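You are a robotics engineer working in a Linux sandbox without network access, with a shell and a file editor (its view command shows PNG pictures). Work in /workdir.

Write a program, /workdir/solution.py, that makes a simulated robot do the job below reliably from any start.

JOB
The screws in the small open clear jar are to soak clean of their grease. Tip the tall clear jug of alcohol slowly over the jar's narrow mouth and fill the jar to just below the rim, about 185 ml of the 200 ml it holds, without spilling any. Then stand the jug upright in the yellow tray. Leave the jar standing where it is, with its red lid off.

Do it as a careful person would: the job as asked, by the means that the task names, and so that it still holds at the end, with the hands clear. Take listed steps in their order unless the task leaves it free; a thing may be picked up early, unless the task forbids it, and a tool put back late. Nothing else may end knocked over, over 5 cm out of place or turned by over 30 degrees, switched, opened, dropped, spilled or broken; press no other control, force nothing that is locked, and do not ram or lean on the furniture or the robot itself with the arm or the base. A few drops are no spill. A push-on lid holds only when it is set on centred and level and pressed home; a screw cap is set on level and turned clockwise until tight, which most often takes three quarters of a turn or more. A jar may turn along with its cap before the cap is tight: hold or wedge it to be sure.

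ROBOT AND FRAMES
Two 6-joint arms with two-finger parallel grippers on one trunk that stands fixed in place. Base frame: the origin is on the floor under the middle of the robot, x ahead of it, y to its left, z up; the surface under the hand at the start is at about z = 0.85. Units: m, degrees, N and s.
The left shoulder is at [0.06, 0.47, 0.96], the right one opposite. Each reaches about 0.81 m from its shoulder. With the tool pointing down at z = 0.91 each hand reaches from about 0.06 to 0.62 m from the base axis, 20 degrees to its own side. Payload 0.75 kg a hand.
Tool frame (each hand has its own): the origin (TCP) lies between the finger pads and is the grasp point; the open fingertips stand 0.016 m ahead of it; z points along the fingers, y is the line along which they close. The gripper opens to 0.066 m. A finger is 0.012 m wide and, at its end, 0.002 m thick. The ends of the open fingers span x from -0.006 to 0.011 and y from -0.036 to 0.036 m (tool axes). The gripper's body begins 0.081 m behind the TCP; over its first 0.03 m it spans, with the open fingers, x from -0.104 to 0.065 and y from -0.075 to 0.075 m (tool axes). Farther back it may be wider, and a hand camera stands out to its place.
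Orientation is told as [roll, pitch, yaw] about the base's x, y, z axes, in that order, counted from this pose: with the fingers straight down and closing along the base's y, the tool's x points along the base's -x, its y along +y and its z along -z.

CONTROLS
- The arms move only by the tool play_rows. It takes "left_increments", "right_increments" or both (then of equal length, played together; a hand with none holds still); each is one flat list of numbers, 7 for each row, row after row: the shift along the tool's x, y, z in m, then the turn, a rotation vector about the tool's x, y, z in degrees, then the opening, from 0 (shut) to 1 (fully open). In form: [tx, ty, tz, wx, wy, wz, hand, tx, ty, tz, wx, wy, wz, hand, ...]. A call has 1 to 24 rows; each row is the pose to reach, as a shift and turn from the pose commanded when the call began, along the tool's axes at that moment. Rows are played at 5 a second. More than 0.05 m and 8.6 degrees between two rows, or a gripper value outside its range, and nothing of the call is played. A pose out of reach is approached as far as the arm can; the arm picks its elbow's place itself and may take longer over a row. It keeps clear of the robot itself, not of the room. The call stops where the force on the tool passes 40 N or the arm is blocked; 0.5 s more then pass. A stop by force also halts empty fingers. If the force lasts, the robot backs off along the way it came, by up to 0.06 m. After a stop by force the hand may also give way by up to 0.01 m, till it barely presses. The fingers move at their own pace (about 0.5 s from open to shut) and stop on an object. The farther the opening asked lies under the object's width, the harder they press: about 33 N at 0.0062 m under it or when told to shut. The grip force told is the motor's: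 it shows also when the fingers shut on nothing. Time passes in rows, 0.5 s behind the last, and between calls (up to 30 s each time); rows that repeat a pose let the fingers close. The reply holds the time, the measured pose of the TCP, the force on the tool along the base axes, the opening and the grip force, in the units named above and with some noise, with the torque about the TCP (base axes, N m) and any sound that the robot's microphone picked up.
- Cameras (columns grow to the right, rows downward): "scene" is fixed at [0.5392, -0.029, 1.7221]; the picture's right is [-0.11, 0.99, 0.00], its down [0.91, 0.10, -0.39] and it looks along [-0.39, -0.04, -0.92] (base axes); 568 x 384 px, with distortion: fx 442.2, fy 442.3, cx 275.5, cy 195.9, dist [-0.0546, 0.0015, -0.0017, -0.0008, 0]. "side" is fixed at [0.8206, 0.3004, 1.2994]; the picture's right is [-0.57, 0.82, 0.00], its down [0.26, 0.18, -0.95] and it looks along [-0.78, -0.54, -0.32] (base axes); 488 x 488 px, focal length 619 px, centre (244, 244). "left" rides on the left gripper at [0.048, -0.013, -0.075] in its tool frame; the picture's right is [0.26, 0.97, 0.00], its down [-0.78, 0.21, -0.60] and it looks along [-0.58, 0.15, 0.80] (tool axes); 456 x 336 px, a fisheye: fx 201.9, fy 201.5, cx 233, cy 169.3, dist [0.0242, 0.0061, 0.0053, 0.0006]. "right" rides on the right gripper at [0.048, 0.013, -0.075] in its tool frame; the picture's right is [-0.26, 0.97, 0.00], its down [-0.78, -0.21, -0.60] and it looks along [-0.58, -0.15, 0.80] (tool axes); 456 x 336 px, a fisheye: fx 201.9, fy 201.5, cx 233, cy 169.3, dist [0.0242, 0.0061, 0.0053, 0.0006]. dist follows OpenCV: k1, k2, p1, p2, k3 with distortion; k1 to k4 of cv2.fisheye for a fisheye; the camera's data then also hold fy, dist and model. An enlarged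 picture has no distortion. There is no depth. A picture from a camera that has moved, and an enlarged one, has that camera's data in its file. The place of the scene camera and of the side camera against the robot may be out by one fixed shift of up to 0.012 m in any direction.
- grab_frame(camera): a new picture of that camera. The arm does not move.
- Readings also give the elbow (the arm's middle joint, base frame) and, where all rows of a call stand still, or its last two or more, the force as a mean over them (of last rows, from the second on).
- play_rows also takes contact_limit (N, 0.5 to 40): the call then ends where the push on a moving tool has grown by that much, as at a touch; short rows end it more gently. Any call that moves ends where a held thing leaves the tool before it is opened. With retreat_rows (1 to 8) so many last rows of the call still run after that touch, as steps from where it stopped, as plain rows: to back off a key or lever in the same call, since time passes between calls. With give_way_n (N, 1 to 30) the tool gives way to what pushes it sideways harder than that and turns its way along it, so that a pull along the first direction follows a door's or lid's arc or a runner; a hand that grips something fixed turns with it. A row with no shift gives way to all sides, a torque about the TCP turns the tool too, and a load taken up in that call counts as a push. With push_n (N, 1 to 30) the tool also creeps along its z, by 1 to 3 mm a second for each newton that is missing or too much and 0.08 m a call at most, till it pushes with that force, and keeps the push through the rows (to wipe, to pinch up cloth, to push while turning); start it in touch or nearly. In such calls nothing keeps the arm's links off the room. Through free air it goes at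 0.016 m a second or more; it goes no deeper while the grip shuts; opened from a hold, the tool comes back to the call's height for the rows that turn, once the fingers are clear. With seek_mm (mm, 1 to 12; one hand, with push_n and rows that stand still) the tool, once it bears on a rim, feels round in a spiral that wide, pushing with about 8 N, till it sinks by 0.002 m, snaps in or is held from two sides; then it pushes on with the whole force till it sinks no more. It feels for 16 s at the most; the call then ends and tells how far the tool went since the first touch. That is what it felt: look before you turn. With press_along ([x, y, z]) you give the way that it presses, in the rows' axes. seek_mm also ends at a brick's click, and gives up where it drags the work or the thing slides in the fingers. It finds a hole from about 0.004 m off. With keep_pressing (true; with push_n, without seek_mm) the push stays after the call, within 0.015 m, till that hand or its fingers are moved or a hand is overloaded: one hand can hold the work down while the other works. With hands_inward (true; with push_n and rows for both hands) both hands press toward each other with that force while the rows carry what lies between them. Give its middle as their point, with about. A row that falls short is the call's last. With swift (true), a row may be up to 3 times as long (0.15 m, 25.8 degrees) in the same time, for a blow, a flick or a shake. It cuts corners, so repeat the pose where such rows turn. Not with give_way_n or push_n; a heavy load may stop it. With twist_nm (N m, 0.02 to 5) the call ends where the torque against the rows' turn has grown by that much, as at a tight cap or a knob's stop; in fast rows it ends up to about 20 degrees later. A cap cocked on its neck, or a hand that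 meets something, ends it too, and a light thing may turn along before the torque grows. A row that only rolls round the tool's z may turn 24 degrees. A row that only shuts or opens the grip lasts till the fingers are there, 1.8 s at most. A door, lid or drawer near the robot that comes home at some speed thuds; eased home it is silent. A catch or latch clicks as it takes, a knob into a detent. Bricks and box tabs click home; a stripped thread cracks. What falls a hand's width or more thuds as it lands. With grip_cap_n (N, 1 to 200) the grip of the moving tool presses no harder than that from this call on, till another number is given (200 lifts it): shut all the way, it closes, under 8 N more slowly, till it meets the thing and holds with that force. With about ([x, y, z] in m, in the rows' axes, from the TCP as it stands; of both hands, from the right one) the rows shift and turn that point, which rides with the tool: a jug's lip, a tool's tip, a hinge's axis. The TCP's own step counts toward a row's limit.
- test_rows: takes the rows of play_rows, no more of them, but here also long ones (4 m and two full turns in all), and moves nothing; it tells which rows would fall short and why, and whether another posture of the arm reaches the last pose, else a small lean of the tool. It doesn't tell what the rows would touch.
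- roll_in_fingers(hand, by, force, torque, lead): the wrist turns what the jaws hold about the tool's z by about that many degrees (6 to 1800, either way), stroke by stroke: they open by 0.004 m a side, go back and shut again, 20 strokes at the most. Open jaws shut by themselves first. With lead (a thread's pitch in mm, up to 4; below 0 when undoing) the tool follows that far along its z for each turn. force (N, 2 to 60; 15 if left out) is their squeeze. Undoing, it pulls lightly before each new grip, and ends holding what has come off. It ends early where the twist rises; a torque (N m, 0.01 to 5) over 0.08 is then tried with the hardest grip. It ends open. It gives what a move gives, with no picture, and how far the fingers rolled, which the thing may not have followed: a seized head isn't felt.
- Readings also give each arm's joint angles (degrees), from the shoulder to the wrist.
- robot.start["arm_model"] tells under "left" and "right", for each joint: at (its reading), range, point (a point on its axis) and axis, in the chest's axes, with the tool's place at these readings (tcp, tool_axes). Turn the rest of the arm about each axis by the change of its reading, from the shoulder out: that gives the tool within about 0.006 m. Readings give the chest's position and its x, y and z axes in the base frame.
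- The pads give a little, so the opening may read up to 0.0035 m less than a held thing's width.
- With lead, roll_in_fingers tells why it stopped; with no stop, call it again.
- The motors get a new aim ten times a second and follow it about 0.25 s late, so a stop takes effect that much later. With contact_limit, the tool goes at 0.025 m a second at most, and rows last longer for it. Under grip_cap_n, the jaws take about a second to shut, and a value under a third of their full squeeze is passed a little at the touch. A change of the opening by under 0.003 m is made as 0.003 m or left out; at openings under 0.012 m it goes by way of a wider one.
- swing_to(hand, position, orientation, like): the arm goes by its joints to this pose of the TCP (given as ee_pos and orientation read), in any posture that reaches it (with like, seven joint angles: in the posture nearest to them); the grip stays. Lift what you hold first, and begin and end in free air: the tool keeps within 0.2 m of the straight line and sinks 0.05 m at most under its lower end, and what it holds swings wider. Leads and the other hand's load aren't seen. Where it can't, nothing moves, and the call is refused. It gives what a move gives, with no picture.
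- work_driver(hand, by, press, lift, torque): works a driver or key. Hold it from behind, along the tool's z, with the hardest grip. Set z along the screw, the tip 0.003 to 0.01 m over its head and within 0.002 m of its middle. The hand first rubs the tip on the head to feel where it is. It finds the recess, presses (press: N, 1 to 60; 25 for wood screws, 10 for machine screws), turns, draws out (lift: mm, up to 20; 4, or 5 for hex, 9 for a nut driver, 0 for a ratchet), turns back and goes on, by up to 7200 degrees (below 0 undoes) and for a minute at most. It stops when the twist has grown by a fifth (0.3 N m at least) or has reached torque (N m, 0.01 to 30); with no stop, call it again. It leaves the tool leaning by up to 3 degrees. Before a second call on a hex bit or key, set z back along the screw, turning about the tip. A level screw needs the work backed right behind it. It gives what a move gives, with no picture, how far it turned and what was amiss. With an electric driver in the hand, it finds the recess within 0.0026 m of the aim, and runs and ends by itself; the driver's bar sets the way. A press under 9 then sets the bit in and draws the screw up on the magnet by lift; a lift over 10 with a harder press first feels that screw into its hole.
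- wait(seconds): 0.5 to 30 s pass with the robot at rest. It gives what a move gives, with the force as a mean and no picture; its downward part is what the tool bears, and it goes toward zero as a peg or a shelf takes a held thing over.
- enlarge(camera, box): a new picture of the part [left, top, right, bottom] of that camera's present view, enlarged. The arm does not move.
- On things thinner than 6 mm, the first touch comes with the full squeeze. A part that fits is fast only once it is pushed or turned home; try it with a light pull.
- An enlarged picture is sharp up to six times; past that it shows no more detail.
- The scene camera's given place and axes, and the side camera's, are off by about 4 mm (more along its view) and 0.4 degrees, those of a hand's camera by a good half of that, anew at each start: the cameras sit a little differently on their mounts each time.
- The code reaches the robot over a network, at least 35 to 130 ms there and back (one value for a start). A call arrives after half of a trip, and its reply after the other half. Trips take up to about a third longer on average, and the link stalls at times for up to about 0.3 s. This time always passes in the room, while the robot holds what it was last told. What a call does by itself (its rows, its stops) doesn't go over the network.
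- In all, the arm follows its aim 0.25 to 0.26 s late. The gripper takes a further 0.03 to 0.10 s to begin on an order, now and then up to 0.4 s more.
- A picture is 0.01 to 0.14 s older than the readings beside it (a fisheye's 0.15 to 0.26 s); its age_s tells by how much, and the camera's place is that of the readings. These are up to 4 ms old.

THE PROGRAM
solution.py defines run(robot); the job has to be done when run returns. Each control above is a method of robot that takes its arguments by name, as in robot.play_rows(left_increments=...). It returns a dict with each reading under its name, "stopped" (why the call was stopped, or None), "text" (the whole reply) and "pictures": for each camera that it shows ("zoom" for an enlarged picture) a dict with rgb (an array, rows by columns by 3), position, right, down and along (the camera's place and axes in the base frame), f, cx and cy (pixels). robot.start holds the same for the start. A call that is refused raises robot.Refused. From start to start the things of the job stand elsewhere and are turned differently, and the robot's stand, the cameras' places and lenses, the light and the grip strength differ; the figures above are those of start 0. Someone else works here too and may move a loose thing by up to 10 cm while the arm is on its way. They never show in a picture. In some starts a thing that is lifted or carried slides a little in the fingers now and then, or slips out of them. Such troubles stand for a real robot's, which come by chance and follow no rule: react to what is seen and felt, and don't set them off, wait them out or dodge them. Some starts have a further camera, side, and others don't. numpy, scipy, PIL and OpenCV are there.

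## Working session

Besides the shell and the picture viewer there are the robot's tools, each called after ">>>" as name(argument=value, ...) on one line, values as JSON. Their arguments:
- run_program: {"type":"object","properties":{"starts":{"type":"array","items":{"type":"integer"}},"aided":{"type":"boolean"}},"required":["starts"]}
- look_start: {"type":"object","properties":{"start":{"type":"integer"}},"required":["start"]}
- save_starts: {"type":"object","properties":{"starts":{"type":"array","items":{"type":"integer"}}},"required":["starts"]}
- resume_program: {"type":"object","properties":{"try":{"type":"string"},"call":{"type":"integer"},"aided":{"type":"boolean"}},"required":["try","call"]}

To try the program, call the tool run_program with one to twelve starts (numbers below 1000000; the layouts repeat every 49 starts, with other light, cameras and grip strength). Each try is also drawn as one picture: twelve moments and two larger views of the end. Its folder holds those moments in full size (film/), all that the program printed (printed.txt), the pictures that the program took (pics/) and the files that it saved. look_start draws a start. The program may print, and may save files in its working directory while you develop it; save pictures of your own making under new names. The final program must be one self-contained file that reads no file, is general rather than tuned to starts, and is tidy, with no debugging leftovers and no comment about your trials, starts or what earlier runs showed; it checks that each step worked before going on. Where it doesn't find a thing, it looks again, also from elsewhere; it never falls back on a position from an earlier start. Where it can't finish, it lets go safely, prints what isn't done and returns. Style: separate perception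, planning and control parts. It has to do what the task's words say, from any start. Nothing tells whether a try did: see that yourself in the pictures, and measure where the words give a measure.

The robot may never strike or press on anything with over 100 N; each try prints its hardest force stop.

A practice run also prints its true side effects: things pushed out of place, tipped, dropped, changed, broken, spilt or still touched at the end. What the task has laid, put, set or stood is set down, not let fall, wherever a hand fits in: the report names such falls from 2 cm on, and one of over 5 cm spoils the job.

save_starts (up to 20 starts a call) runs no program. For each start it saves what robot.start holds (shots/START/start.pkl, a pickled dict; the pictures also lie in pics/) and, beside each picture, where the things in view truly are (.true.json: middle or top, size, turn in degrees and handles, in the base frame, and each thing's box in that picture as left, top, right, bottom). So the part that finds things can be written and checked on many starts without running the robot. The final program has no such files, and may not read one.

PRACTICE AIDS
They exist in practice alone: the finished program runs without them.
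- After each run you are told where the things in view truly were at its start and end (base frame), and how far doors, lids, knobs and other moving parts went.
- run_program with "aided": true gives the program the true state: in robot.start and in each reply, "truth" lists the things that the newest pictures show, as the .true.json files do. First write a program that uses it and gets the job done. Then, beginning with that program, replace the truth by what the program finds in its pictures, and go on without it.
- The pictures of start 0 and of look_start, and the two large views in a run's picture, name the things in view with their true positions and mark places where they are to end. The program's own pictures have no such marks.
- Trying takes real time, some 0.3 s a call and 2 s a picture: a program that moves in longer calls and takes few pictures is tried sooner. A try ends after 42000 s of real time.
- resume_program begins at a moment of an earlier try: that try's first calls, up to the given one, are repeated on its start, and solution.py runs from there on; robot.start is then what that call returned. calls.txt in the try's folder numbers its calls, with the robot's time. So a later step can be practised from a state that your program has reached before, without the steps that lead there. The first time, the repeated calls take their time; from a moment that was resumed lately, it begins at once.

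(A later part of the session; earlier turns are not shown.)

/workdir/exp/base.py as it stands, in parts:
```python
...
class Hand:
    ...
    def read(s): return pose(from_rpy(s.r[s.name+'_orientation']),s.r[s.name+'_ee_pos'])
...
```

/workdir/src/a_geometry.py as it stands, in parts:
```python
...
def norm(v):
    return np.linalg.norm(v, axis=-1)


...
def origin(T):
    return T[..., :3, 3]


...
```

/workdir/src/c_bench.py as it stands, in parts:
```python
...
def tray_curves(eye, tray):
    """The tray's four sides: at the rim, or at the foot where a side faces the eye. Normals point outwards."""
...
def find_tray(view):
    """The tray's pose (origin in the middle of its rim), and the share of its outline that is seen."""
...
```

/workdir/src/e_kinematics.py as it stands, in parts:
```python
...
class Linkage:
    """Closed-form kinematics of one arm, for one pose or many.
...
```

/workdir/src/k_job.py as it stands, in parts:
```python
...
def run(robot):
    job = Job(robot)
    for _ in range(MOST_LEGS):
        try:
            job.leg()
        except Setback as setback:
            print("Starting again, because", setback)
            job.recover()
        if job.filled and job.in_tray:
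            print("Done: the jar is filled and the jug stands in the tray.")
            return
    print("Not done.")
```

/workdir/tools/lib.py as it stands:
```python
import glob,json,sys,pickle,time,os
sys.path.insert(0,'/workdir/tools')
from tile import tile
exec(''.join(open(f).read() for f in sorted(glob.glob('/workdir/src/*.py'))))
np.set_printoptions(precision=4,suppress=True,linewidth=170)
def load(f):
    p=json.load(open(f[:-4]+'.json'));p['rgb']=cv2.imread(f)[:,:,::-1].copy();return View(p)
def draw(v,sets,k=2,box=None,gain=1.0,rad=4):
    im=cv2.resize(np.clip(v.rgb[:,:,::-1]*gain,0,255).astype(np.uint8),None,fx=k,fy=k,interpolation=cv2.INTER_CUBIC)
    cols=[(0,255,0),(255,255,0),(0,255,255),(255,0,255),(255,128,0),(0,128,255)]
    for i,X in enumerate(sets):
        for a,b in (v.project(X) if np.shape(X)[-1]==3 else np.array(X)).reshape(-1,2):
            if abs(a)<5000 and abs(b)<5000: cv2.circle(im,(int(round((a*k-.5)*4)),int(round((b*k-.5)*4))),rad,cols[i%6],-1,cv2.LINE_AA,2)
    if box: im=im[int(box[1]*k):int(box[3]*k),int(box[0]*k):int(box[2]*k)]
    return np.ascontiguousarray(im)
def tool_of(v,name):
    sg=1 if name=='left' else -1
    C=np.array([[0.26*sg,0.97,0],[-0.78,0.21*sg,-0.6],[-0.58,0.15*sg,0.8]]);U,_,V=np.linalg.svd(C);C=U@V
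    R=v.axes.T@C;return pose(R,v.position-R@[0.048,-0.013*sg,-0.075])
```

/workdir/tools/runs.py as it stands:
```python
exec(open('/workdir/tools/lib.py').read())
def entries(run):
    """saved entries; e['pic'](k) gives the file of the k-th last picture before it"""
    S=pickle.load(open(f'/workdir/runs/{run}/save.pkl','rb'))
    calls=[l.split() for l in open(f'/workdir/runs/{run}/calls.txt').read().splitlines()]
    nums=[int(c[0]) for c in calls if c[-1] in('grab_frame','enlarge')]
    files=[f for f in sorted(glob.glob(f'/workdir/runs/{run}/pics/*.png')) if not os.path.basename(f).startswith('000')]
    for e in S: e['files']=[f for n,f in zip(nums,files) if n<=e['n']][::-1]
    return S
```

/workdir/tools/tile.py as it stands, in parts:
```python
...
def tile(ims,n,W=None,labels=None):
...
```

View /workdir/my/a.png

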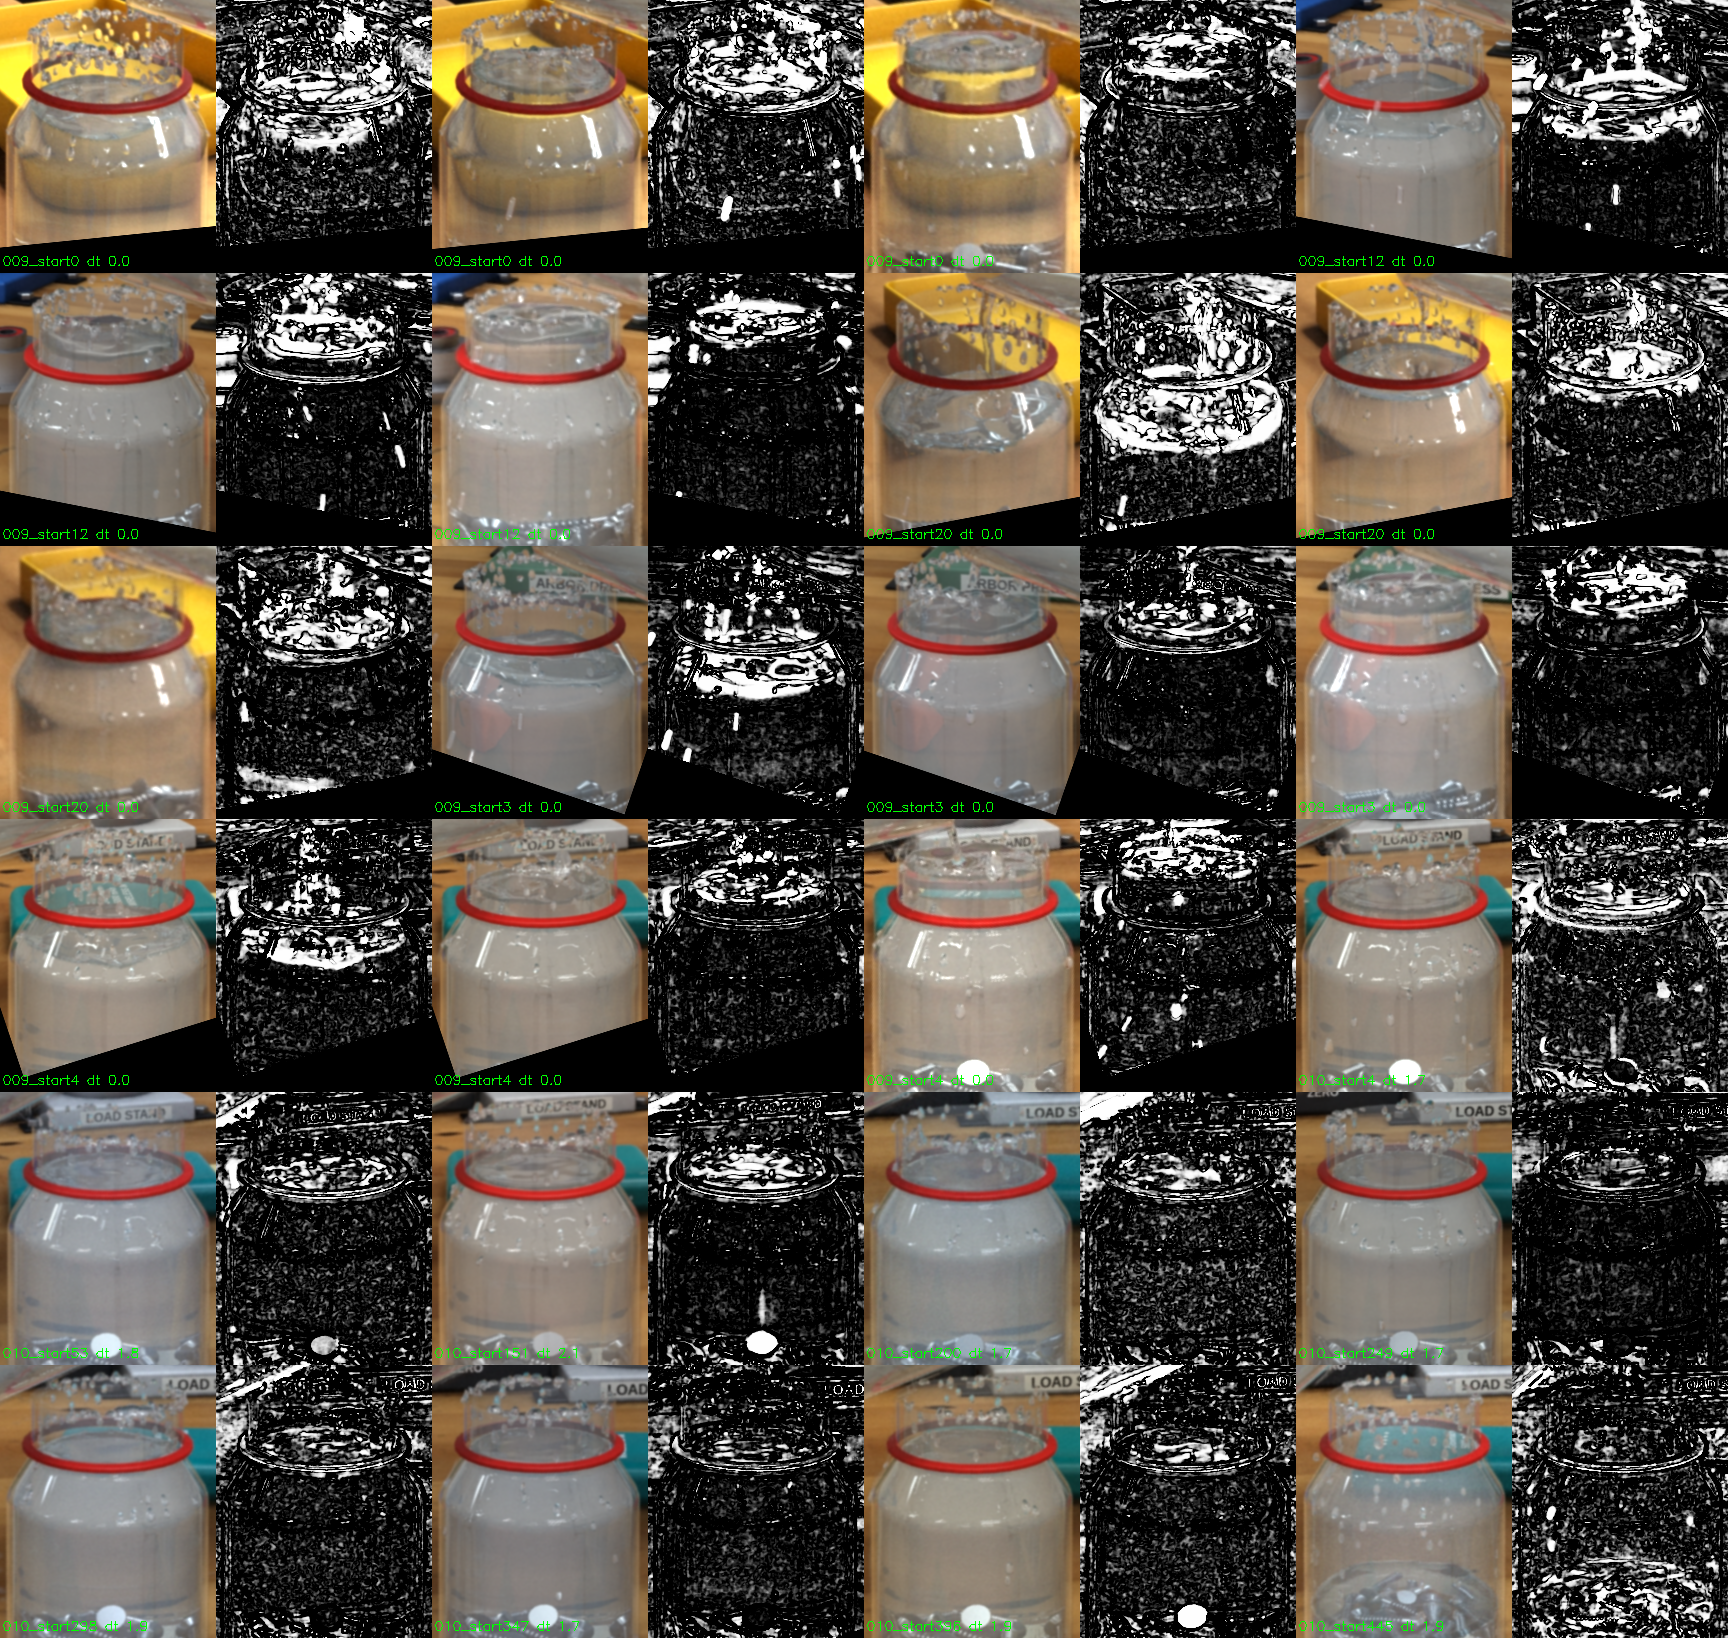

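```bash
cd /workdir; tail -32 runs/010_start102/log.txt | cut -c1-200 | head -20; tail -4 runs/010_start102/calls.txt; ls runs/010_start102 runs/010_start102/film; grep -nE "SETBACK|track|set_down|reach_for" runs/009_start9/log.txt | cut -c1-175 | tail -60
```

```text
    try: r=f(*a,**k)
           ~^^^^^^^^
  File "solution.py", line 1059, in follow
    self.play(commands)
    ~~~~~~~~~^^^^^^^^^^
  File "solution.py", line 1615, in _p
    q0=a.links.joints(a.pose);c0=a.links.joints(a.command);_play(a,c)
                                                           ~~~~~^^^^^
  File "solution.py", line 1038, in play
    raise Setback(f"the {self.name} arm was stopped ({reply['stopped']})")
<run_path>.Setback: the right arm was stopped (stopped in row 6 (right hand): the held thing left the tool; the commanded pose is now the measured one)

During handling of the above exception, another exception occurred:

Traceback (most recent call last):
  File "solution.py", line 1621, in run
    try: _run(robot)
         ~~~~^^^^^^^
  File "solution.py", line 1545, in run
    job.recover()
19 22.5 s play_rows
20 22.6 s grab_frame
21 25.1 s play_rows
22 25.2 s grab_frame
runs/010_start102:
calls.txt
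film
film.png
log.txt
pics
printed.txt
save.pkl
solution.py

runs/010_start102/film:
00_0s.png
01_0s.png
02_5s.png
03_5s.png
04_11s.png
05_11s.png
06_17s.png
07_17s.png
08_22s.png
09_22s.png
10_25s.png
11_25s.png
205:283.6 #210 track centre [ -2.8 -42.8 -31.4] axis [-0.182 -0.044 -0.982] depth 33.3 q 0.52 gap 0.0029 tilt 42.6 41 (0.03s)
206:283.6 #211 track centre [ -2.8 -42.8 -31.5] axis [-0.182 -0.044 -0.982] depth 33.3 q 0.52 gap 0.0029 tilt 42.6 41 (0.03s)
210:287.6 #216 track centre [ -2.9 -42.9 -31.2] axis [-0.179 -0.045 -0.983] depth 33.1 q 0.51 gap 0.0029 tilt 48.2 47 (0.03s)
214:290.3 #221 track centre [ -3.  -42.9 -31.3] axis [-0.181 -0.045 -0.983] depth 33.2 q 0.50 gap 0.0029 tilt 51.3 50 (0.03s)
219:294.7 #227 track centre [ -2.4 -44.2 -33.5] axis [-0.149 -0.071 -0.986] depth 36.5 q 0.50 gap 0.0026 tilt 29.2 27 (0.04s)
222:302.9 #230 track centre [ -2.4 -44.4 -33.6] axis [-0.149 -0.074 -0.986] depth 36.7 q 0.48 gap 0.0026 tilt 29.4 27 (0.03s)
224:307.8 #232 track centre [ -3.5 -44.5 -36.9] axis [-0.169 -0.084 -0.982] depth 40.5 q 0.47 gap 0.0026 tilt 1.7 2 (0.04s)
226:309.6 #234 track centre [ -4.6 -45.9 -38.1] axis [-0.179 -0.102 -0.979] depth 42.7 q 0.47 gap 0.0026 tilt 1.1 3 (0.03s)
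232:319.8 #240 set_down at [323.   -1.3 989.7] vs plan [ 3.  -1.3 19.7] (0.07s)
245:336.7 #249 reach_for offset [0.5 5.9 4.4] up [ 0.0547 -0.0407  0.9977] V 294 (0.39s)
251:344.0 #256 track centre [ -3.3 -40.7 -30.5] axis [-0.178 -0.016 -0.984] depth 31.2 q 0.52 gap 0.0042 tilt 0.7 1 (0.14s)
253:345.9 #258 track centre [ -3.2 -40.8 -30.4] axis [-0.176 -0.02  -0.984] depth 31.3 q 0.51 gap 0.0042 tilt 1.6 1 (0.03s)
255:348.3 #260 track centre [ -3.1 -40.9 -30.3] axis [-0.175 -0.021 -0.984] depth 31.2 q 0.50 gap 0.0042 tilt 1.7 1 (0.03s)
257:352.8 #262 track centre [ -3.1 -40.9 -30.3] axis [-0.171 -0.021 -0.985] depth 31.2 q 0.48 gap 0.0042 tilt 28.1 28 (0.03s)
262:363.7 #269 track centre [ -3.2 -40.8 -30.1] axis [-0.167 -0.02  -0.986] depth 31.0 q 0.49 gap 0.0042 tilt 42.5 42 (0.03s)
263:363.7 #270 track centre [ -3.2 -40.8 -30.1] axis [-0.167 -0.019 -0.986] depth 31.0 q 0.49 gap 0.0042 tilt 42.5 42 (0.03s)
267:367.3 #275 track centre [ -3.3 -40.8 -29.9] axis [-0.166 -0.019 -0.986] depth 30.8 q 0.48 gap 0.0042 tilt 47.2 47 (0.03s)
271:369.8 #280 track centre [ -3.5 -40.8 -30. ] axis [-0.168 -0.018 -0.986] depth 30.9 q 0.48 gap 0.0042 tilt 50.3 50 (0.03s)
276:374.4 #286 track centre [ -3.5 -40.8 -30.3] axis [-0.17  -0.016 -0.985] depth 31.2 q 0.48 gap 0.0042 tilt 28.0 28 (0.03s)
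279:382.7 #289 track centre [ -3.5 -40.9 -30.4] axis [-0.169 -0.018 -0.985] depth 31.3 q 0.48 gap 0.0042 tilt 28.0 28 (0.03s)
281:387.0 #291 track centre [ -3.1 -40.9 -30.2] axis [-0.17  -0.021 -0.985] depth 31.1 q 0.50 gap 0.0042 tilt 0.3 0 (0.03s)
283:388.8 #293 track centre [ -3.1 -41.2 -30.1] axis [-0.171 -0.024 -0.985] depth 31.2 q 0.51 gap 0.0042 tilt 0.4 1 (0.03s)
292:403.1 #302 set_down at [321.2   0.2 970.1] vs plan [1.2 0.2 0.1] (0.07s)
305:419.8 #311 reach_for offset [0.6 6.7 4.4] up [ 0.0533 -0.0428  0.9977] V 291 (0.35s)
309:425.6 #316 track centre [ -5.9 -41.8 -31.7] axis [-0.166 -0.016 -0.986] depth 32.9 q 0.52 gap 0.0036 tilt 2.0 3 (0.12s)
311:427.6 #318 track centre [ -5.4 -41.9 -31.4] axis [-0.163 -0.023 -0.986] depth 32.8 q 0.51 gap 0.0036 tilt 1.2 2 (0.03s)
313:430.0 #320 track centre [ -5.2 -42.  -31.2] axis [-0.161 -0.025 -0.987] depth 32.7 q 0.50 gap 0.0036 tilt 1.0 2 (0.03s)
315:434.5 #322 track centre [ -4.9 -42.6 -30.7] axis [-0.125 -0.028 -0.992] depth 32.3 q 0.48 gap 0.0029 tilt 28.1 26 (0.02s)
320:445.3 #329 track centre [ -5.1 -42.6 -30.4] axis [-0.127 -0.027 -0.991] depth 32.0 q 0.50 gap 0.0029 tilt 43.0 41 (0.03s)
321:445.3 #330 track centre [ -5.1 -42.7 -30.5] axis [-0.127 -0.028 -0.991] depth 32.1 q 0.50 gap 0.0029 tilt 43.0 41 (0.03s)
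325:449.1 #335 track centre [ -4.9 -42.8 -30.4] axis [-0.123 -0.03  -0.992] depth 32.0 q 0.51 gap 0.0029 tilt 48.3 47 (0.03s)
329:451.5 #340 track centre [ -5.  -42.9 -30.3] axis [-0.123 -0.031 -0.992] depth 32.0 q 0.50 gap 0.0029 tilt 51.5 50 (0.03s)
334:455.9 #346 track centre [ -4.6 -43.  -30.6] axis [-0.121 -0.033 -0.992] depth 32.3 q 0.48 gap 0.0029 tilt 28.4 26 (0.03s)
337:464.2 #349 track centre [ -4.5 -43.1 -30.7] axis [-0.119 -0.034 -0.992] depth 32.4 q 0.47 gap 0.0029 tilt 28.5 26 (0.03s)
339:468.2 #351 track centre [ -4.8 -42.8 -30.4] axis [-0.13  -0.03  -0.991] depth 32.0 q 0.50 gap 0.0029 tilt 0.9 2 (0.03s)
341:469.8 #353 track centre [ -4.8 -42.8 -30.3] axis [-0.131 -0.03  -0.991] depth 31.9 q 0.52 gap 0.0029 tilt 0.4 2 (0.03s)
349:483.1 #361 set_down at [319.5 -14.4 970.2] vs plan [-0.5  0.6  0.2] (0.06s)
361:498.2 #369 reach_for offset [-0.2  6.   3. ] up [ 0.0543 -0.0351  0.9979] V 289 (0.32s)
369:506.7 #378 track centre [ -3.4 -41.  -31.1] axis [-0.166 -0.023 -0.986] depth 32.2 q 0.52 gap 0.0042 tilt 0.9 1 (0.13s)
371:508.7 #380 track centre [ -3.4 -41.  -30.8] axis [-0.166 -0.024 -0.986] depth 31.9 q 0.52 gap 0.0042 tilt 1.5 1 (0.03s)
373:510.9 #382 track centre [ -3.2 -41.  -30.8] axis [-0.163 -0.025 -0.986] depth 31.9 q 0.50 gap 0.0042 tilt 1.5 2 (0.03s)
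375:514.8 #384 track centre [ -3.1 -41.  -31. ] axis [-0.159 -0.024 -0.987] depth 32.1 q 0.49 gap 0.0042 tilt 28.4 28 (0.03s)
380:525.6 #391 track centre [ -3.2 -41.1 -30.8] axis [-0.158 -0.023 -0.987] depth 31.8 q 0.50 gap 0.0042 tilt 43.0 43 (0.03s)
381:525.6 #392 track centre [ -3.2 -41.1 -30.8] axis [-0.158 -0.023 -0.987] depth 31.9 q 0.49 gap 0.0042 tilt 43.1 43 (0.03s)
385:529.1 #397 track centre [ -3.1 -41.1 -30.7] axis [-0.153 -0.023 -0.988] depth 31.7 q 0.50 gap 0.0042 tilt 47.9 48 (0.03s)
389:532.0 #402 track centre [ -3.3 -41.1 -30.7] axis [-0.155 -0.023 -0.988] depth 31.8 q 0.50 gap 0.0042 tilt 51.2 51 (0.03s)
394:536.4 #408 track centre [ -3.3 -40.9 -31.3] axis [-0.156 -0.021 -0.988] depth 32.3 q 0.49 gap 0.0042 tilt 27.8 27 (0.04s)
397:544.6 #411 track centre [ -3.2 -41.  -31. ] axis [-0.155 -0.021 -0.988] depth 32.0 q 0.49 gap 0.0042 tilt 27.8 27 (0.03s)
399:548.2 #413 track centre [ -3.5 -41.  -31. ] axis [-0.161 -0.024 -0.987] depth 32.1 q 0.51 gap 0.0042 tilt 0.8 0 (0.03s)
401:549.9 #415 track centre [ -3.3 -41.2 -30.9] axis [-0.161 -0.026 -0.987] depth 32.1 q 0.51 gap 0.0042 tilt 0.2 1 (0.03s)
410:564.7 #424 set_down at [319.5 -14.9 970.9] vs plan [-0.5  0.1  0.9] (0.09s)
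422:580.1 #432 reach_for offset [-0.1  6.2  3.4] up [ 0.0552 -0.0365  0.9978] V 289 (0.37s)
428:587.2 #439 track centre [ -5.7 -41.5 -31.5] axis [-0.171 -0.017 -0.985] depth 32.7 q 0.51 gap 0.0039 tilt 1.0 2 (0.13s)
430:589.1 #441 track centre [ -5.5 -41.7 -31.4] axis [-0.17  -0.021 -0.985] depth 32.8 q 0.51 gap 0.0039 tilt 1.5 2 (0.03s)
432:591.6 #443 track centre [ -5.2 -41.6 -31.3] axis [-0.167 -0.022 -0.986] depth 32.6 q 0.49 gap 0.0039 tilt 1.1 2 (0.03s)
433:595.6 #444 follow SETBACK the right arm was stopped (stopped in row 11 (right hand): the held thing left the tool; the commanded pose is now the measured one)
434:595.6 #444 take_places SETBACK the right arm was stopped (stopped in row 11 (right hand): the held thing left the tool; the commanded pose is now the measured one)
436:595.6 #445 track SETBACK the jug is no longer in the fingers
479:    carrier.track()
484:  File "solution.py", line 1234, in track
```

```bash
cd /workdir; head -24 runs/010_start102/log.txt | cut -c1-190; python - <<'E'
exec(open('/workdir/tools/runs.py').read())
st=pickle.load(open('shots/4/start.pkl','rb'))
# all plays of all runs: motion + slides
for run in ('010_start102','009_start9'):
    S=entries(run);L=Linkage(st,'right')
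    tr=[e for e in S if e['kind']=='track'][-1]
    print(run,'last track jug rim z',tr['jug'][2,3],origin(tr['jug']))
ims=[cv2.imread(f) for f in sorted(glob.glob('runs/010_start102/film/*'))[-4:]+sorted(glob.glob('runs/009_start9/film/*'))[-2:]]
cv2.imwrite('my/a.png',tile(ims,3,600))
E
grep -h track runs/010_start494/log.txt runs/010_start4/log.txt runs/009_start12/log.txt | awk '{for(i=1;i<=NF;i++){if($i=="depth")d=$(i+1);if($i=="gap")g=$(i+1);if($i=="tilt")t=$(i+1)};printf "%s:%s/%s/%s ", $1,d,g*1000,t} END{print ""}'
```

```text
  0.0 #0 style ('C', 6, 6, (0, -6, -10), 3, 165, 24, 0)
  2.2 #1 follow left n 8 err [-4.9  0.7  2.7] 1.1 ease 14 z 1.1531 (0.01s)
  4.8 #2 follow right n 10 err [-5.1 -0.5  2.9] 1.2 ease 14 z 1.1533 (0.01s)
  4.8 #5 fit_jug [-3.9  3.8  9.3] lean 0.2 q 0.74 (0.07s)
  4.8 #5 find_tray [ 271.3 -121.1  885.8] share 1.00  (0.11s)
  4.8 #7 survey jug [ 424.4 -226.4  970. ] jar [404.1 -72.4 917. ] tray [ 271.3 -121.1  885.8] (0.87s)
  4.8 #7 plan_leg right lean 0 pours True tray True cost 0.8 (0.97s)
 10.8 #8 follow right n 15 err [ 0.3  3.3 -6.5] 1.1 ease 14 z 1.0240 (0.01s)
 10.8 #9 fit_jug [-1.2  4.   3.7] lean 1.9 q 0.64 (0.20s)
 10.8 #9 jug_surface 48.5 V 301 score 0.45 (0.01s)
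 12.9 #10 follow right n 6 err [-1.8  1.4 -1.3] 0.8 ease 39 z 0.9997 (0.00s)
 12.9 #11 fit_jug [ 1.1  0.4 -0.8] lean 0.5 q 0.68 (0.09s)
 12.9 #11 jug_surface 49.5 V 296 score 0.31 (0.01s)
 12.9 #11 reach_for offset [-0.1  4.4  2.9] up [ 0.0282 -0.0256  0.9993] V 301 (0.33s)
 15.5 #12 follow right n 9 err [ 1.8 -1.1  1.3] 0.6 ease 40 z 0.9472 (0.01s)
 15.5 #13 fit_jug [ 1.8 -2.  -0.9] lean 0.2 q 0.64 (0.06s)
 18.5 #16 search_held_jug [1.7 2.8 2.4] q 0.58 (0.12s)
 18.5 #16 track centre [  0.5 -40.7 -26.7] axis [-0.02  -0.005 -1.   ] depth 26.9 q 0.58 gap 0.0027 tilt 2.6 2 (0.15s)
 20.3 #17 follow right n 5 err [-1.9 -1.2 -7. ] 1.4 ease 45 z 0.9629 (0.00s)
 20.3 #18 track centre [  0.6 -40.7 -26.6] axis [-0.02  -0.005 -1.   ] depth 26.8 q 0.58 gap 0.0027 tilt 3.3 3 (0.03s)
 22.5 #19 follow right n 7 err [0.1 1.  0.1] 0.1 ease 39 z 0.9951 (0.00s)
 22.5 #20 track centre [  0.6 -40.7 -26.5] axis [-0.02  -0.005 -1.   ] depth 26.7 q 0.57 gap 0.0027 tilt 3.3 3 (0.03s)
 25.1 #21 follow SETBACK the right arm was stopped (stopped in row 6 (right hand): the held thing left the tool; the commanded pose is now the measured one)
 25.1 #21 take_places SETBACK the right arm was stopped (stopped in row 6 (right hand): the held thing left the tool; the commanded pose is now the measured one)
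010_start102 last track jug rim z 1.0218148641735063 [ 0.4276 -0.2222  1.0218]
009_start9 last track jug rim z 1.0257799920644322 [ 0.3261 -0.0085  1.0258]
19.6:34.6/3.3/1.8 21.4:34.8/3.3/2.2 23.2:34.5/3.3/2.4 28.8:17.4/2.7/28.2 28.8:17.6/2.7/28.3 34.1:12.3/2.7/1.1 35.8:5.4/2.7/0.2 67.1:34.1/4.3/1.7 68.9:34.1/4.3/2.4 71.0:34.0/4.3/2.1 74.5:34.2/4.3/10.5 77.8:26.6/3.4/28.6 87.8:26.2/3/47.4 87.8:26.0/3/47.4 91.0:25.3/3/52.6 93.2:25.0/3/55.0 96.9:24.9/2.9/55.1 101.7:25.0/2.9/28.1 113.1:22.0/2.5/14.9 113.1:21.8/2.5/14.9 117.2:22.4/2.5/1.4 119.0:22.7/2.5/0.5 148.6:32.4/3.4/2.2 150.4:32.6/3.4/2.4 152.3:32.4/3.4/2.3 156.9:32.4/3.4/0.6 158.8:32.6/3.4/0.5 18.5:34.6/2.7/1.5 20.3:34.6/2.7/1.5 22.3:34.6/2.7/1.5 27.7:31.0/2.7/28.5 37.2:31.0/2.7/46.2 37.2:31.0/2.7/46.3 39.8:31.3/2.7/50.3 41.9:31.1/2.7/53.2 47.7:31.1/2.5/62.9 53.3:30.8/2.5/72.7 56.5:31.0/2.3/64.9 61.8:25.3/2.3/27.8 73.1:21.2/2.3/14.7 73.1:21.1/2.3/14.7 77.0:21.3/2.3/0.9 78.9:21.4/2.3/0.4 108.0:34.2/3.6/3.4 109.7:34.0/3.6/4.0 111.6:34.0/3.6/4.0 116.2:33.9/3.6/0.5 117.9:34.1/3.6/0.2 21.3:32.9/3.1/0.5 23.2:33.0/3.1/1.1 25.1:32.7/3.1/1.1 26.4:32.7/3.1/0.3 28.2:33.0/3.1/0.5 65.0:33.7/4.2/1.3 66.9:33.8/4.2/0.7 69.2:33.8/4.2/0.9 74.5:33.7/4.2/9.5 79.4:33.5/4.2/16.6 84.3:32.1/3.4/26.9 95.7:32.3/3.4/45.5 95.7:32.3/3.4/45.5 98.2:32.4/3.4/49.0 100.5:32.5/3.4/52.0 106.2:32.3/3.4/60.8 108.6:32.4/3.4/63.4 111.0:32.3/3.4/66.1 113.3:32.2/3.4/69.1 114.9:32.4/3.1/70.1 117.1:32.1/3.1/71.4 119.3:32.3/3.1/72.3 121.6:32.2/3.1/73.2 123.4:32.2/3.1/74.1 123.4:32.1/3.1/74.2 125.7:32.3/3.1/64.0 129.6:26.3/2.5/27.0 143.1:20.8/2.5/15.5 143.1:20.7/2.5/15.5 147.8:17.1/2.5/9.8 152.3:16.8/2.5/0.7 153.8:16.8/2.5/0.5 190.2:33.8/2.5/2.9 192.0:33.8/2.5/2.8 194.1:33.7/2.5/3.0 200.0:33.5/2.5/1.9 202.0:33.3/2.5/0.6 
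```

View /workdir/my/a.png

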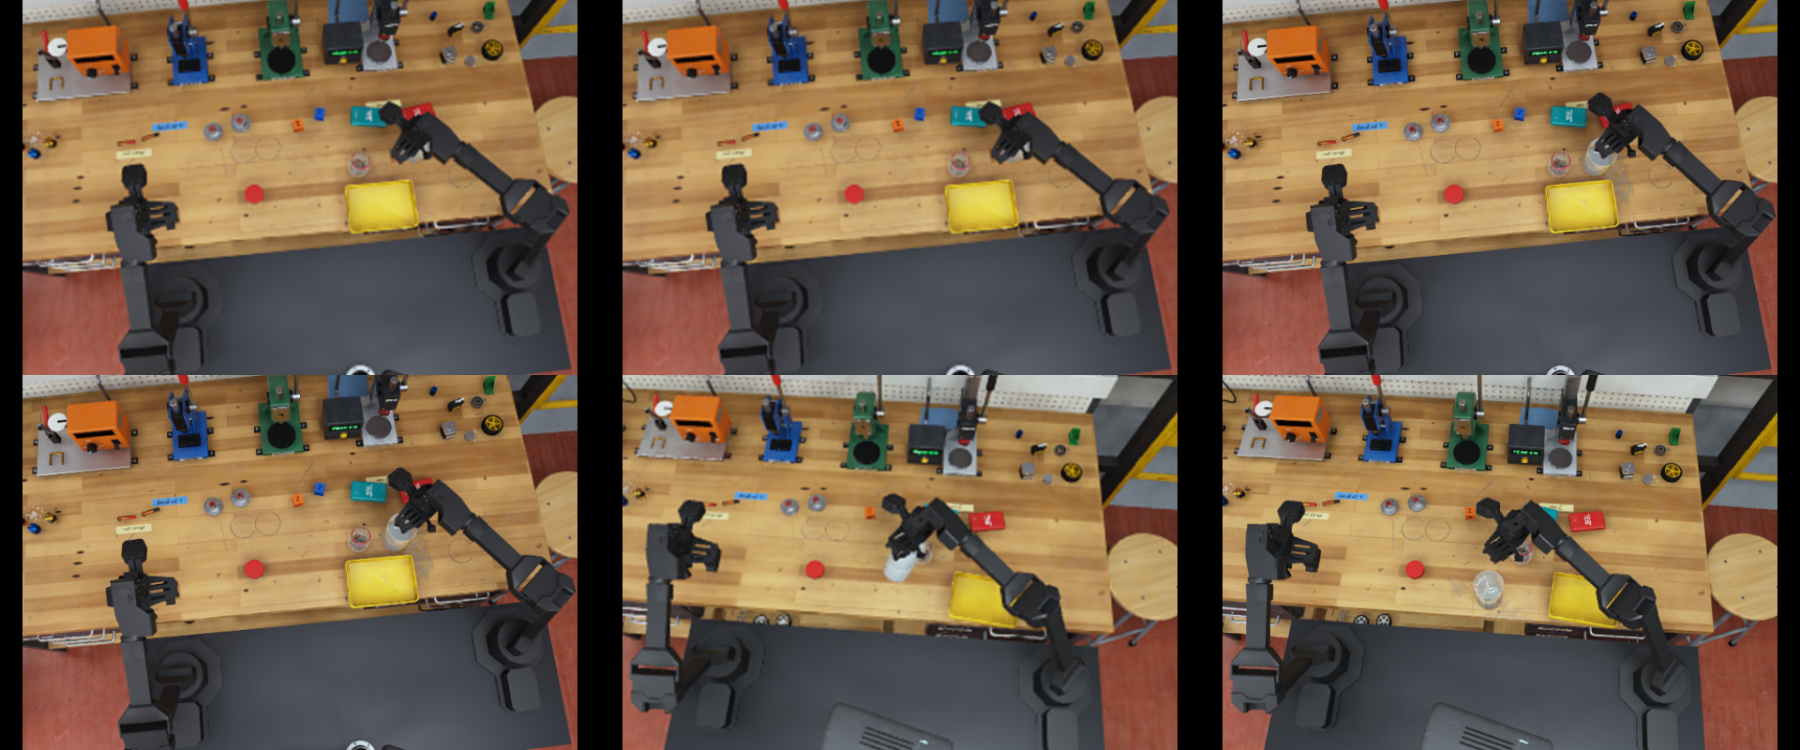

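```bash
cd /workdir; for r in runs/00[5-9]* runs/010*; do echo -n "$(basename $r): "; grep -h "Starting again" $r/printed.txt 2>/dev/null | sed 's/Starting again, because //' | cut -c1-50 | sort | uniq -c | tr -s ' ' | tr '\n' ';'; grep -h " survey " $r/log.txt 2>/dev/null | python -c "
import sys,re,numpy as np
L=[[np.array([float(x) for x in m.split()]) for m in re.findall(r'\[([^\]]*)\]',l)] for l in sys.stdin if 'SETBACK' not in l]
if L: print(' n',len(L),'jar moved %.0f tray moved %.0f'%(max(np.linalg.norm(l[1]-L[0][1]) for l in L),max(np.linalg.norm((l[2]-L[0][2])[:2]) for l in L)),end='')
"; grep -h "reach_for offset" $r/log.txt 2>/dev/null | head -1 | sed 's/.*offset/ off/; s/up.*//' | tr '\n' ' '; echo; done
```

```text
005_start0: 
006_start0: 
006_start49: 
007_start15: 
007_start19: 
007_start27: 
007_start31: 
007_start6: 
007_start9: 
008_start0:  1 the jar is not where it stood; 1 the tray is not where it stood; n 4 jar moved 0 tray moved 1 off [2.2 7.4 3.8]  
008_start2:  n 2 jar moved 1 tray moved 0 off [-0.7 -8.   0.9]  
008_start3:  n 3 jar moved 0 tray moved 1 off [-3.1  6.   3. ]  
008_start4:  1 the lip is no longer seen over the jar; n 1 jar moved 0 tray moved 0 off [-9.5 13.4 -0.9]  
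009_start0:  5 the two cameras do not agree that the lip is over ; n 7 jar moved 0 tray moved 1 off [3.6 8.2 2.4]  
009_start12:  1 the jug has slid in the fingers; n 4 jar moved 0 tray moved 0 off [-14.5  -3.1   7.3]  
009_start2:  4 the jug has slid in the fingers; n 4 jar moved 0 tray moved 0 off [ 2.8 -7.  -3.4]  
009_start20:  n 2 jar moved 0 tray moved 5 off [-3.8  3.4  5.2]  
009_start25:  3 no camera shows the jug; 9 the jug is not where it stood; n 9 jar moved 0 tray moved 0 off [-2.1  9.5  7.5]  
009_start3:  1 the jug has slid in the fingers; 1 the jug is not where it stood; 2 the two cameras do not agree that the lip is over ; n 7 jar moved 2 tray moved 26 off [-0.7  5.8  0.7]  
009_start4:  n 2 jar moved 0 tray moved 0 off [-7.7 13.  -3.9]  
009_start9:  1 the right arm was stopped (stopped in row 11 (righ; 7 the two cameras do not agree that the lip is over ; n 8 jar moved 3 tray moved 0 off [-2.6  8.2  1.2]  
010_start102:  1 the right arm was stopped (stopped in row 6 (right; n 1 jar moved 0 tray moved 0 off [-0.1  4.4  2.9]  
010_start151:  n 2 jar moved 0 tray moved 0 off [-2.7 -8.9  2.6]  
010_start200:  n 2 jar moved 0 tray moved 0 off [ 0.2 12.9 -1.9]  
010_start249:  n 2 jar moved 0 tray moved 0 off [-1.8  9.8  1.5]  
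010_start298:  n 2 jar moved 0 tray moved 0 off [ 2.4 -9.7  0.1]  
010_start347:  n 2 jar moved 0 tray moved 0 off [-4.9 11.2 -3. ]  
010_start396:  n 2 jar moved 0 tray moved 0 off [-8.3  3.7  0.7]  
010_start4:  1 the jug has slid in the fingers; n 3 jar moved 0 tray moved 0 off [-7.6 13.  -3.9]  
010_start445:  n 2 jar moved 0 tray moved 0 off [-10.5   2.9  -0.6]  
010_start494:  2 the jug has slid in the fingers; n 4 jar moved 0 tray moved 0 off [ -3.2 -15.8  -0.4]  
010_start53:  n 2 jar moved 0 tray moved 0 off [-9.5 -8.1 -1.8]  
010_start543:  n 2 jar moved 0 tray moved 1 off [-6.6  7.6 -1.4]  
```

```bash
cd /workdir; grep -E " survey |SETBACK|set_down|plan_leg|find_tray|newly" runs/009_start3/log.txt | cut -c1-150; echo; grep -E " survey |SETBACK|set_down|plan_leg|fit_jug" runs/009_start25/log.txt | cut -c1-130 | head -24; grep -E " survey " runs/009_start25/log.txt | cut -c1-130
```

```text
  8.4 #5 find_tray [ 287.5 -114.6  878.1] share 0.99  (0.14s)
  8.4 #5 survey jug [ 429.3 -187.   970. ] jar [473.   94.2 917. ] tray [ 287.5 -114.6  878.1] (1.06s)
  8.4 #5 plan_leg right lean 10 pours False tray False cost 3.0 (0.96s)
 47.6 #30 set_down at [427.7 -15.8 969.9] vs plan [ 2.7 -0.8 -0.1] (0.08s)
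 54.1 #35 find_tray [ 287.6 -114.7  878.4] share 0.95  (0.11s)
 54.1 #35 survey jug [433.7 -17.6 970. ] jar [473.   94.2 917. ] tray [ 287.6 -114.7  878.4] (0.95s)
 54.1 #35 plan_leg left lean 30 pours True tray True cost 2.1 (0.74s)
 75.6 #47 find_tray [ 287.5 -114.6  878.3] share 0.94  (0.12s)
 75.6 #47 survey jug [436.3  -1.5 970. ] jar [473.   94.2 917. ] tray [ 287.5 -114.6  878.3] (1.03s)
 75.6 #47 plan_leg left lean 20 pours True tray True cost 1.6 (0.74s)
121.3 #85 measure SETBACK the jug has slid in the fingers
151.1 #102 set_down at [350.1  74.1 978.9] vs plan [ 0.1 -0.9  8.9] (0.13s)
156.0 #106 find_tray [ 287.4 -114.7  878.2] share 0.94  (0.13s)
156.0 #106 survey jug [354.5  81.2 970. ] jar [474.5  95.1 917. ] tray [ 287.4 -114.7  878.2] (1.20s)
156.0 #106 plan_leg left lean 10 pours True tray True cost 1.5 (0.84s)
231.9 #162 set_down at [349.9  61.2 969.6] vs plan [-0.1  1.2 -0.4] (0.08s)
236.7 #166 find_tray [ 287.4 -114.5  878.2] share 0.96  (0.11s)
236.7 #166 survey jug [353.8  64.6 970. ] jar [474.4  95.1 917. ] tray [ 287.4 -114.5  878.2] (0.99s)
236.7 #166 plan_leg left lean 10 pours True tray True cost 1.5 (0.72s)
313.2 #224 set_down at [350.2  60.9 969.1] vs plan [ 0.2  0.9 -0.9] (0.07s)
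318.1 #228 find_tray [ 287.4 -114.5  878.3] share 0.97  (0.10s)
318.1 #228 survey jug [353.   62.9 970. ] jar [474.4  95.1 917. ] tray [ 287.4 -114.5  878.3] (0.85s)
318.1 #228 plan_leg left lean 10 pours True tray True cost 1.5 (0.62s)
399.1 #318 newly_yellow 0.00000 (0.09s)
410.2 #323 newly_yellow 0.00000 (0.09s)
425.1 #333 set_down at [284.2 -72.7 971.1] vs plan [ 0.5  2.  -0.2] (0.22s)
432.8 #338 find_tray [ 260.2 -146.6  879.1] share 0.42  (0.11s)
432.8 #339 find_tray [ 290.  -159.3  881.1] share 0.03  (0.10s)
436.4 #341 find_tray [315.4 -67.6 870.4] share 0.49  (0.11s)
439.1 #343 find_tray [ 310.3 -102.8  878.9] share 0.86  (0.12s)
443.1 #344 survey jug [287.  -72.1 970. ] jar [474.6  95.4 917. ] tray [ 310.3 -102.8  878.9] (1.48s)

  8.6 #5 fit_jug [-0.6  0.  -1.2] lean 0.3 q 0.74 (0.09s)
  8.6 #5 survey jug [ 443.4 -123.4  970. ] jar [437.6  47.  917. ] tray [274.9  14.2 877.7] (1.06s)
  8.6 #5 plan_leg right lean 30 pours True tray True cost 2.6 (1.05s)
 15.7 #7 fit_jug [-2.1  7.4  9.2] lean 3.1 q 0.69 (0.26s)
 17.9 #9 fit_jug [-0.   2.1 -1.8] lean 0.1 q 0.63 (0.11s)
 20.6 #11 fit_jug [-3.  -1.2 -1.4] lean 0.9 q 0.45 (0.08s)
 27.3 #16 fit_jug [-1.   0.1 -0.9] lean 0.2 q 0.73 (0.10s)
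 27.3 #16 survey jug [ 443.7 -136.6  970. ] jar [437.6  47.  917. ] tray [274.8  14.2 877.6] (1.06s)
 27.3 #16 plan_leg right lean 30 pours True tray True cost 2.6 (1.00s)
 34.2 #18 fit_jug [-1.7  7.   9.3] lean 3.2 q 0.68 (0.24s)
 36.3 #20 fit_jug [-0.8  1.5 -2.2] lean 0.3 q 0.64 (0.11s)
 38.9 #22 fit_jug [-3.1 -0.  -1.4] lean 0.7 q 0.48 (0.06s)
 44.4 #26 fit_jug [-0.9  0.7  0.5] lean 0.3 q 0.74 (0.08s)
 44.4 #26 survey jug [ 428.5 -145.2  970. ] jar [437.6  47.  917. ] tray [275.   14.1 877.8] (0.97s)
 44.4 #26 plan_leg right lean 30 pours True tray True cost 2.6 (0.91s)
 50.9 #28 fit_jug [-2.   7.3  8.7] lean 3.1 q 0.67 (0.26s)
 53.2 #30 fit_jug [-0.6  1.4 -2.1] lean 0.0 q 0.65 (0.10s)
 55.8 #32 fit_jug [-3.  -0.2 -0.3] lean 0.8 q 0.46 (0.07s)
 61.1 #36 fit_jug [-0.9  0.2  0.1] lean 0.2 q 0.73 (0.08s)
 61.1 #36 survey jug [ 424.  -149.6  970. ] jar [437.6  47.  917. ] tray [274.9  14.2 877.8] (0.97s)
 61.1 #36 plan_leg right lean 30 pours True tray True cost 2.6 (0.91s)
 67.6 #38 fit_jug [-2.   8.6  9.3] lean 3.2 q 0.67 (0.26s)
 69.7 #40 fit_jug [-1.2 -0.  -2.1] lean 0.2 q 0.65 (0.11s)
 72.3 #42 fit_jug [-2.5  0.1 -1.8] lean 0.8 q 0.45 (0.07s)
  8.6 #5 survey jug [ 443.4 -123.4  970. ] jar [437.6  47.  917. ] tray [274.9  14.2 877.7] (1.06s)
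 27.3 #16 survey jug [ 443.7 -136.6  970. ] jar [437.6  47.  917. ] tray [274.8  14.2 877.6] (1.06s)
 44.4 #26 survey jug [ 428.5 -145.2  970. ] jar [437.6  47.  917. ] tray [275.   14.1 877.8] (0.97s)
 61.1 #36 survey jug [ 424.  -149.6  970. ] jar [437.6  47.  917. ] tray [274.9  14.2 877.8] (0.97s)
 77.7 #46 survey jug [ 417.8 -163.1  970. ] jar [437.6  47.  917. ] tray [274.8  14.2 877.6] (1.24s)
 94.3 #56 survey jug [ 416.1 -174.4  970. ] jar [437.6  47.  917. ] tray [274.9  14.2 877.5] (1.10s)
110.6 #66 survey jug [ 405.2 -182.5  970. ] jar [437.6  47.  917. ] tray [274.9  14.2 877.9] (1.12s)
126.6 #76 survey jug [ 403.7 -201.5  970. ] jar [437.6  47.  917. ] tray [274.9  14.2 877.7] (0.93s)
142.2 #86 survey jug [ 402.9 -218.4  970. ] jar [437.6  47.  917. ] tray [274.8  14.2 877.8] (0.98s)
181.7 #120 survey SETBACK no camera shows the jug
205.9 #145 survey SETBACK no camera shows the jug
230.4 #170 survey SETBACK no camera shows the jug
```

```bash
cd /workdir; python - <<'E'
exec(open('/workdir/tools/runs.py').read())
ims=[]
for run in ('009_start3','009_start25'):
    fs=sorted(glob.glob(f'runs/{run}/pics/*scene.png'))
    v=load(fs[-1]);t,s=find_tray(v);print(s)
    ims.append(draw(v,[tray_curves(v.position,t)[0]],k=1.6))
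cv2.imwrite('my/a.png',np.hstack(ims))
E
tail -22 runs/009_start3/log.txt | cut -c1-150
```

```text
0.425
0.9875
412.1 #324 follow left n 4 err [-0.8 -0.8  1.1] 0.5 ease 13 z 0.9641 (0.02s)
412.1 #325 track centre [ -1.3  39.  -31. ] axis [-0.158  0.029 -0.987] depth 31.9 q 0.58 gap 0.0038 tilt 0.5 1 (0.03s)
413.7 #326 follow left n 4 err [-2.1 -0.2 -4. ] 0.7 ease 17 z 0.9522 (0.02s)
415.1 #327 follow left n 4 err [ 3.4  1.8 -3. ] 0.9 ease 19 z 0.9452 (0.02s)
416.6 #328 follow left n 4 err [0.6 0.1 2.4] 0.3 ease 20 z 0.9426 (0.02s)
418.0 #329 follow left n 4 err [ 0.2 -0.2 10.4] 1.0 ease 21 z 0.9426 (0.02s)
423.2 #332 follow left n 9 err [3.1 1.8 5.8] 1.0 ease 13 z 0.9993 (0.03s)
425.1 #333 follow left n 6 err [-0.6 -0.8 -1. ] 0.5 ease 13 z 1.0689 (0.02s)
425.1 #333 let_go  (0.09s)
425.1 #333 set_down at [284.2 -72.7 971.1] vs plan [ 0.5  2.  -0.2] (0.22s)
428.9 #334 follow left n 16 err [-1.8  3.   3. ] 1.0 ease 13 z 1.1523 (0.05s)
432.8 #335 follow left n 16 err [-2.3  2.7  0.4] 1.1 ease 14 z 1.1507 (0.04s)
432.8 #338 fit_jug [-2.4  1.3  1.7] lean 0.4 q 0.63 (0.08s)
432.8 #338 find_tray [ 260.2 -146.6  879.1] share 0.42  (0.11s)
432.8 #339 find_tray [ 290.  -159.3  881.1] share 0.03  (0.10s)
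436.4 #340 follow left n 7 err [ 0.8 -5.1 -2.8] 1.2 ease 9 z 1.2094 (0.03s)
436.4 #341 find_tray [315.4 -67.6 870.4] share 0.49  (0.11s)
439.1 #342 follow left n 9 err [-3.5 -3.5 -0. ] 0.7 ease 9 z 1.2122 (0.03s)
439.1 #343 find_tray [ 310.3 -102.8  878.9] share 0.86  (0.12s)
443.1 #344 follow left n 15 err [-2.9  3.5  2.1] 1.3 ease 10 z 1.1524 (0.04s)
443.1 #344 survey jug [287.  -72.1 970. ] jar [474.6  95.4 917. ] tray [ 310.3 -102.8  878.9] (1.48s)
443.1 #344 end real 4631
```

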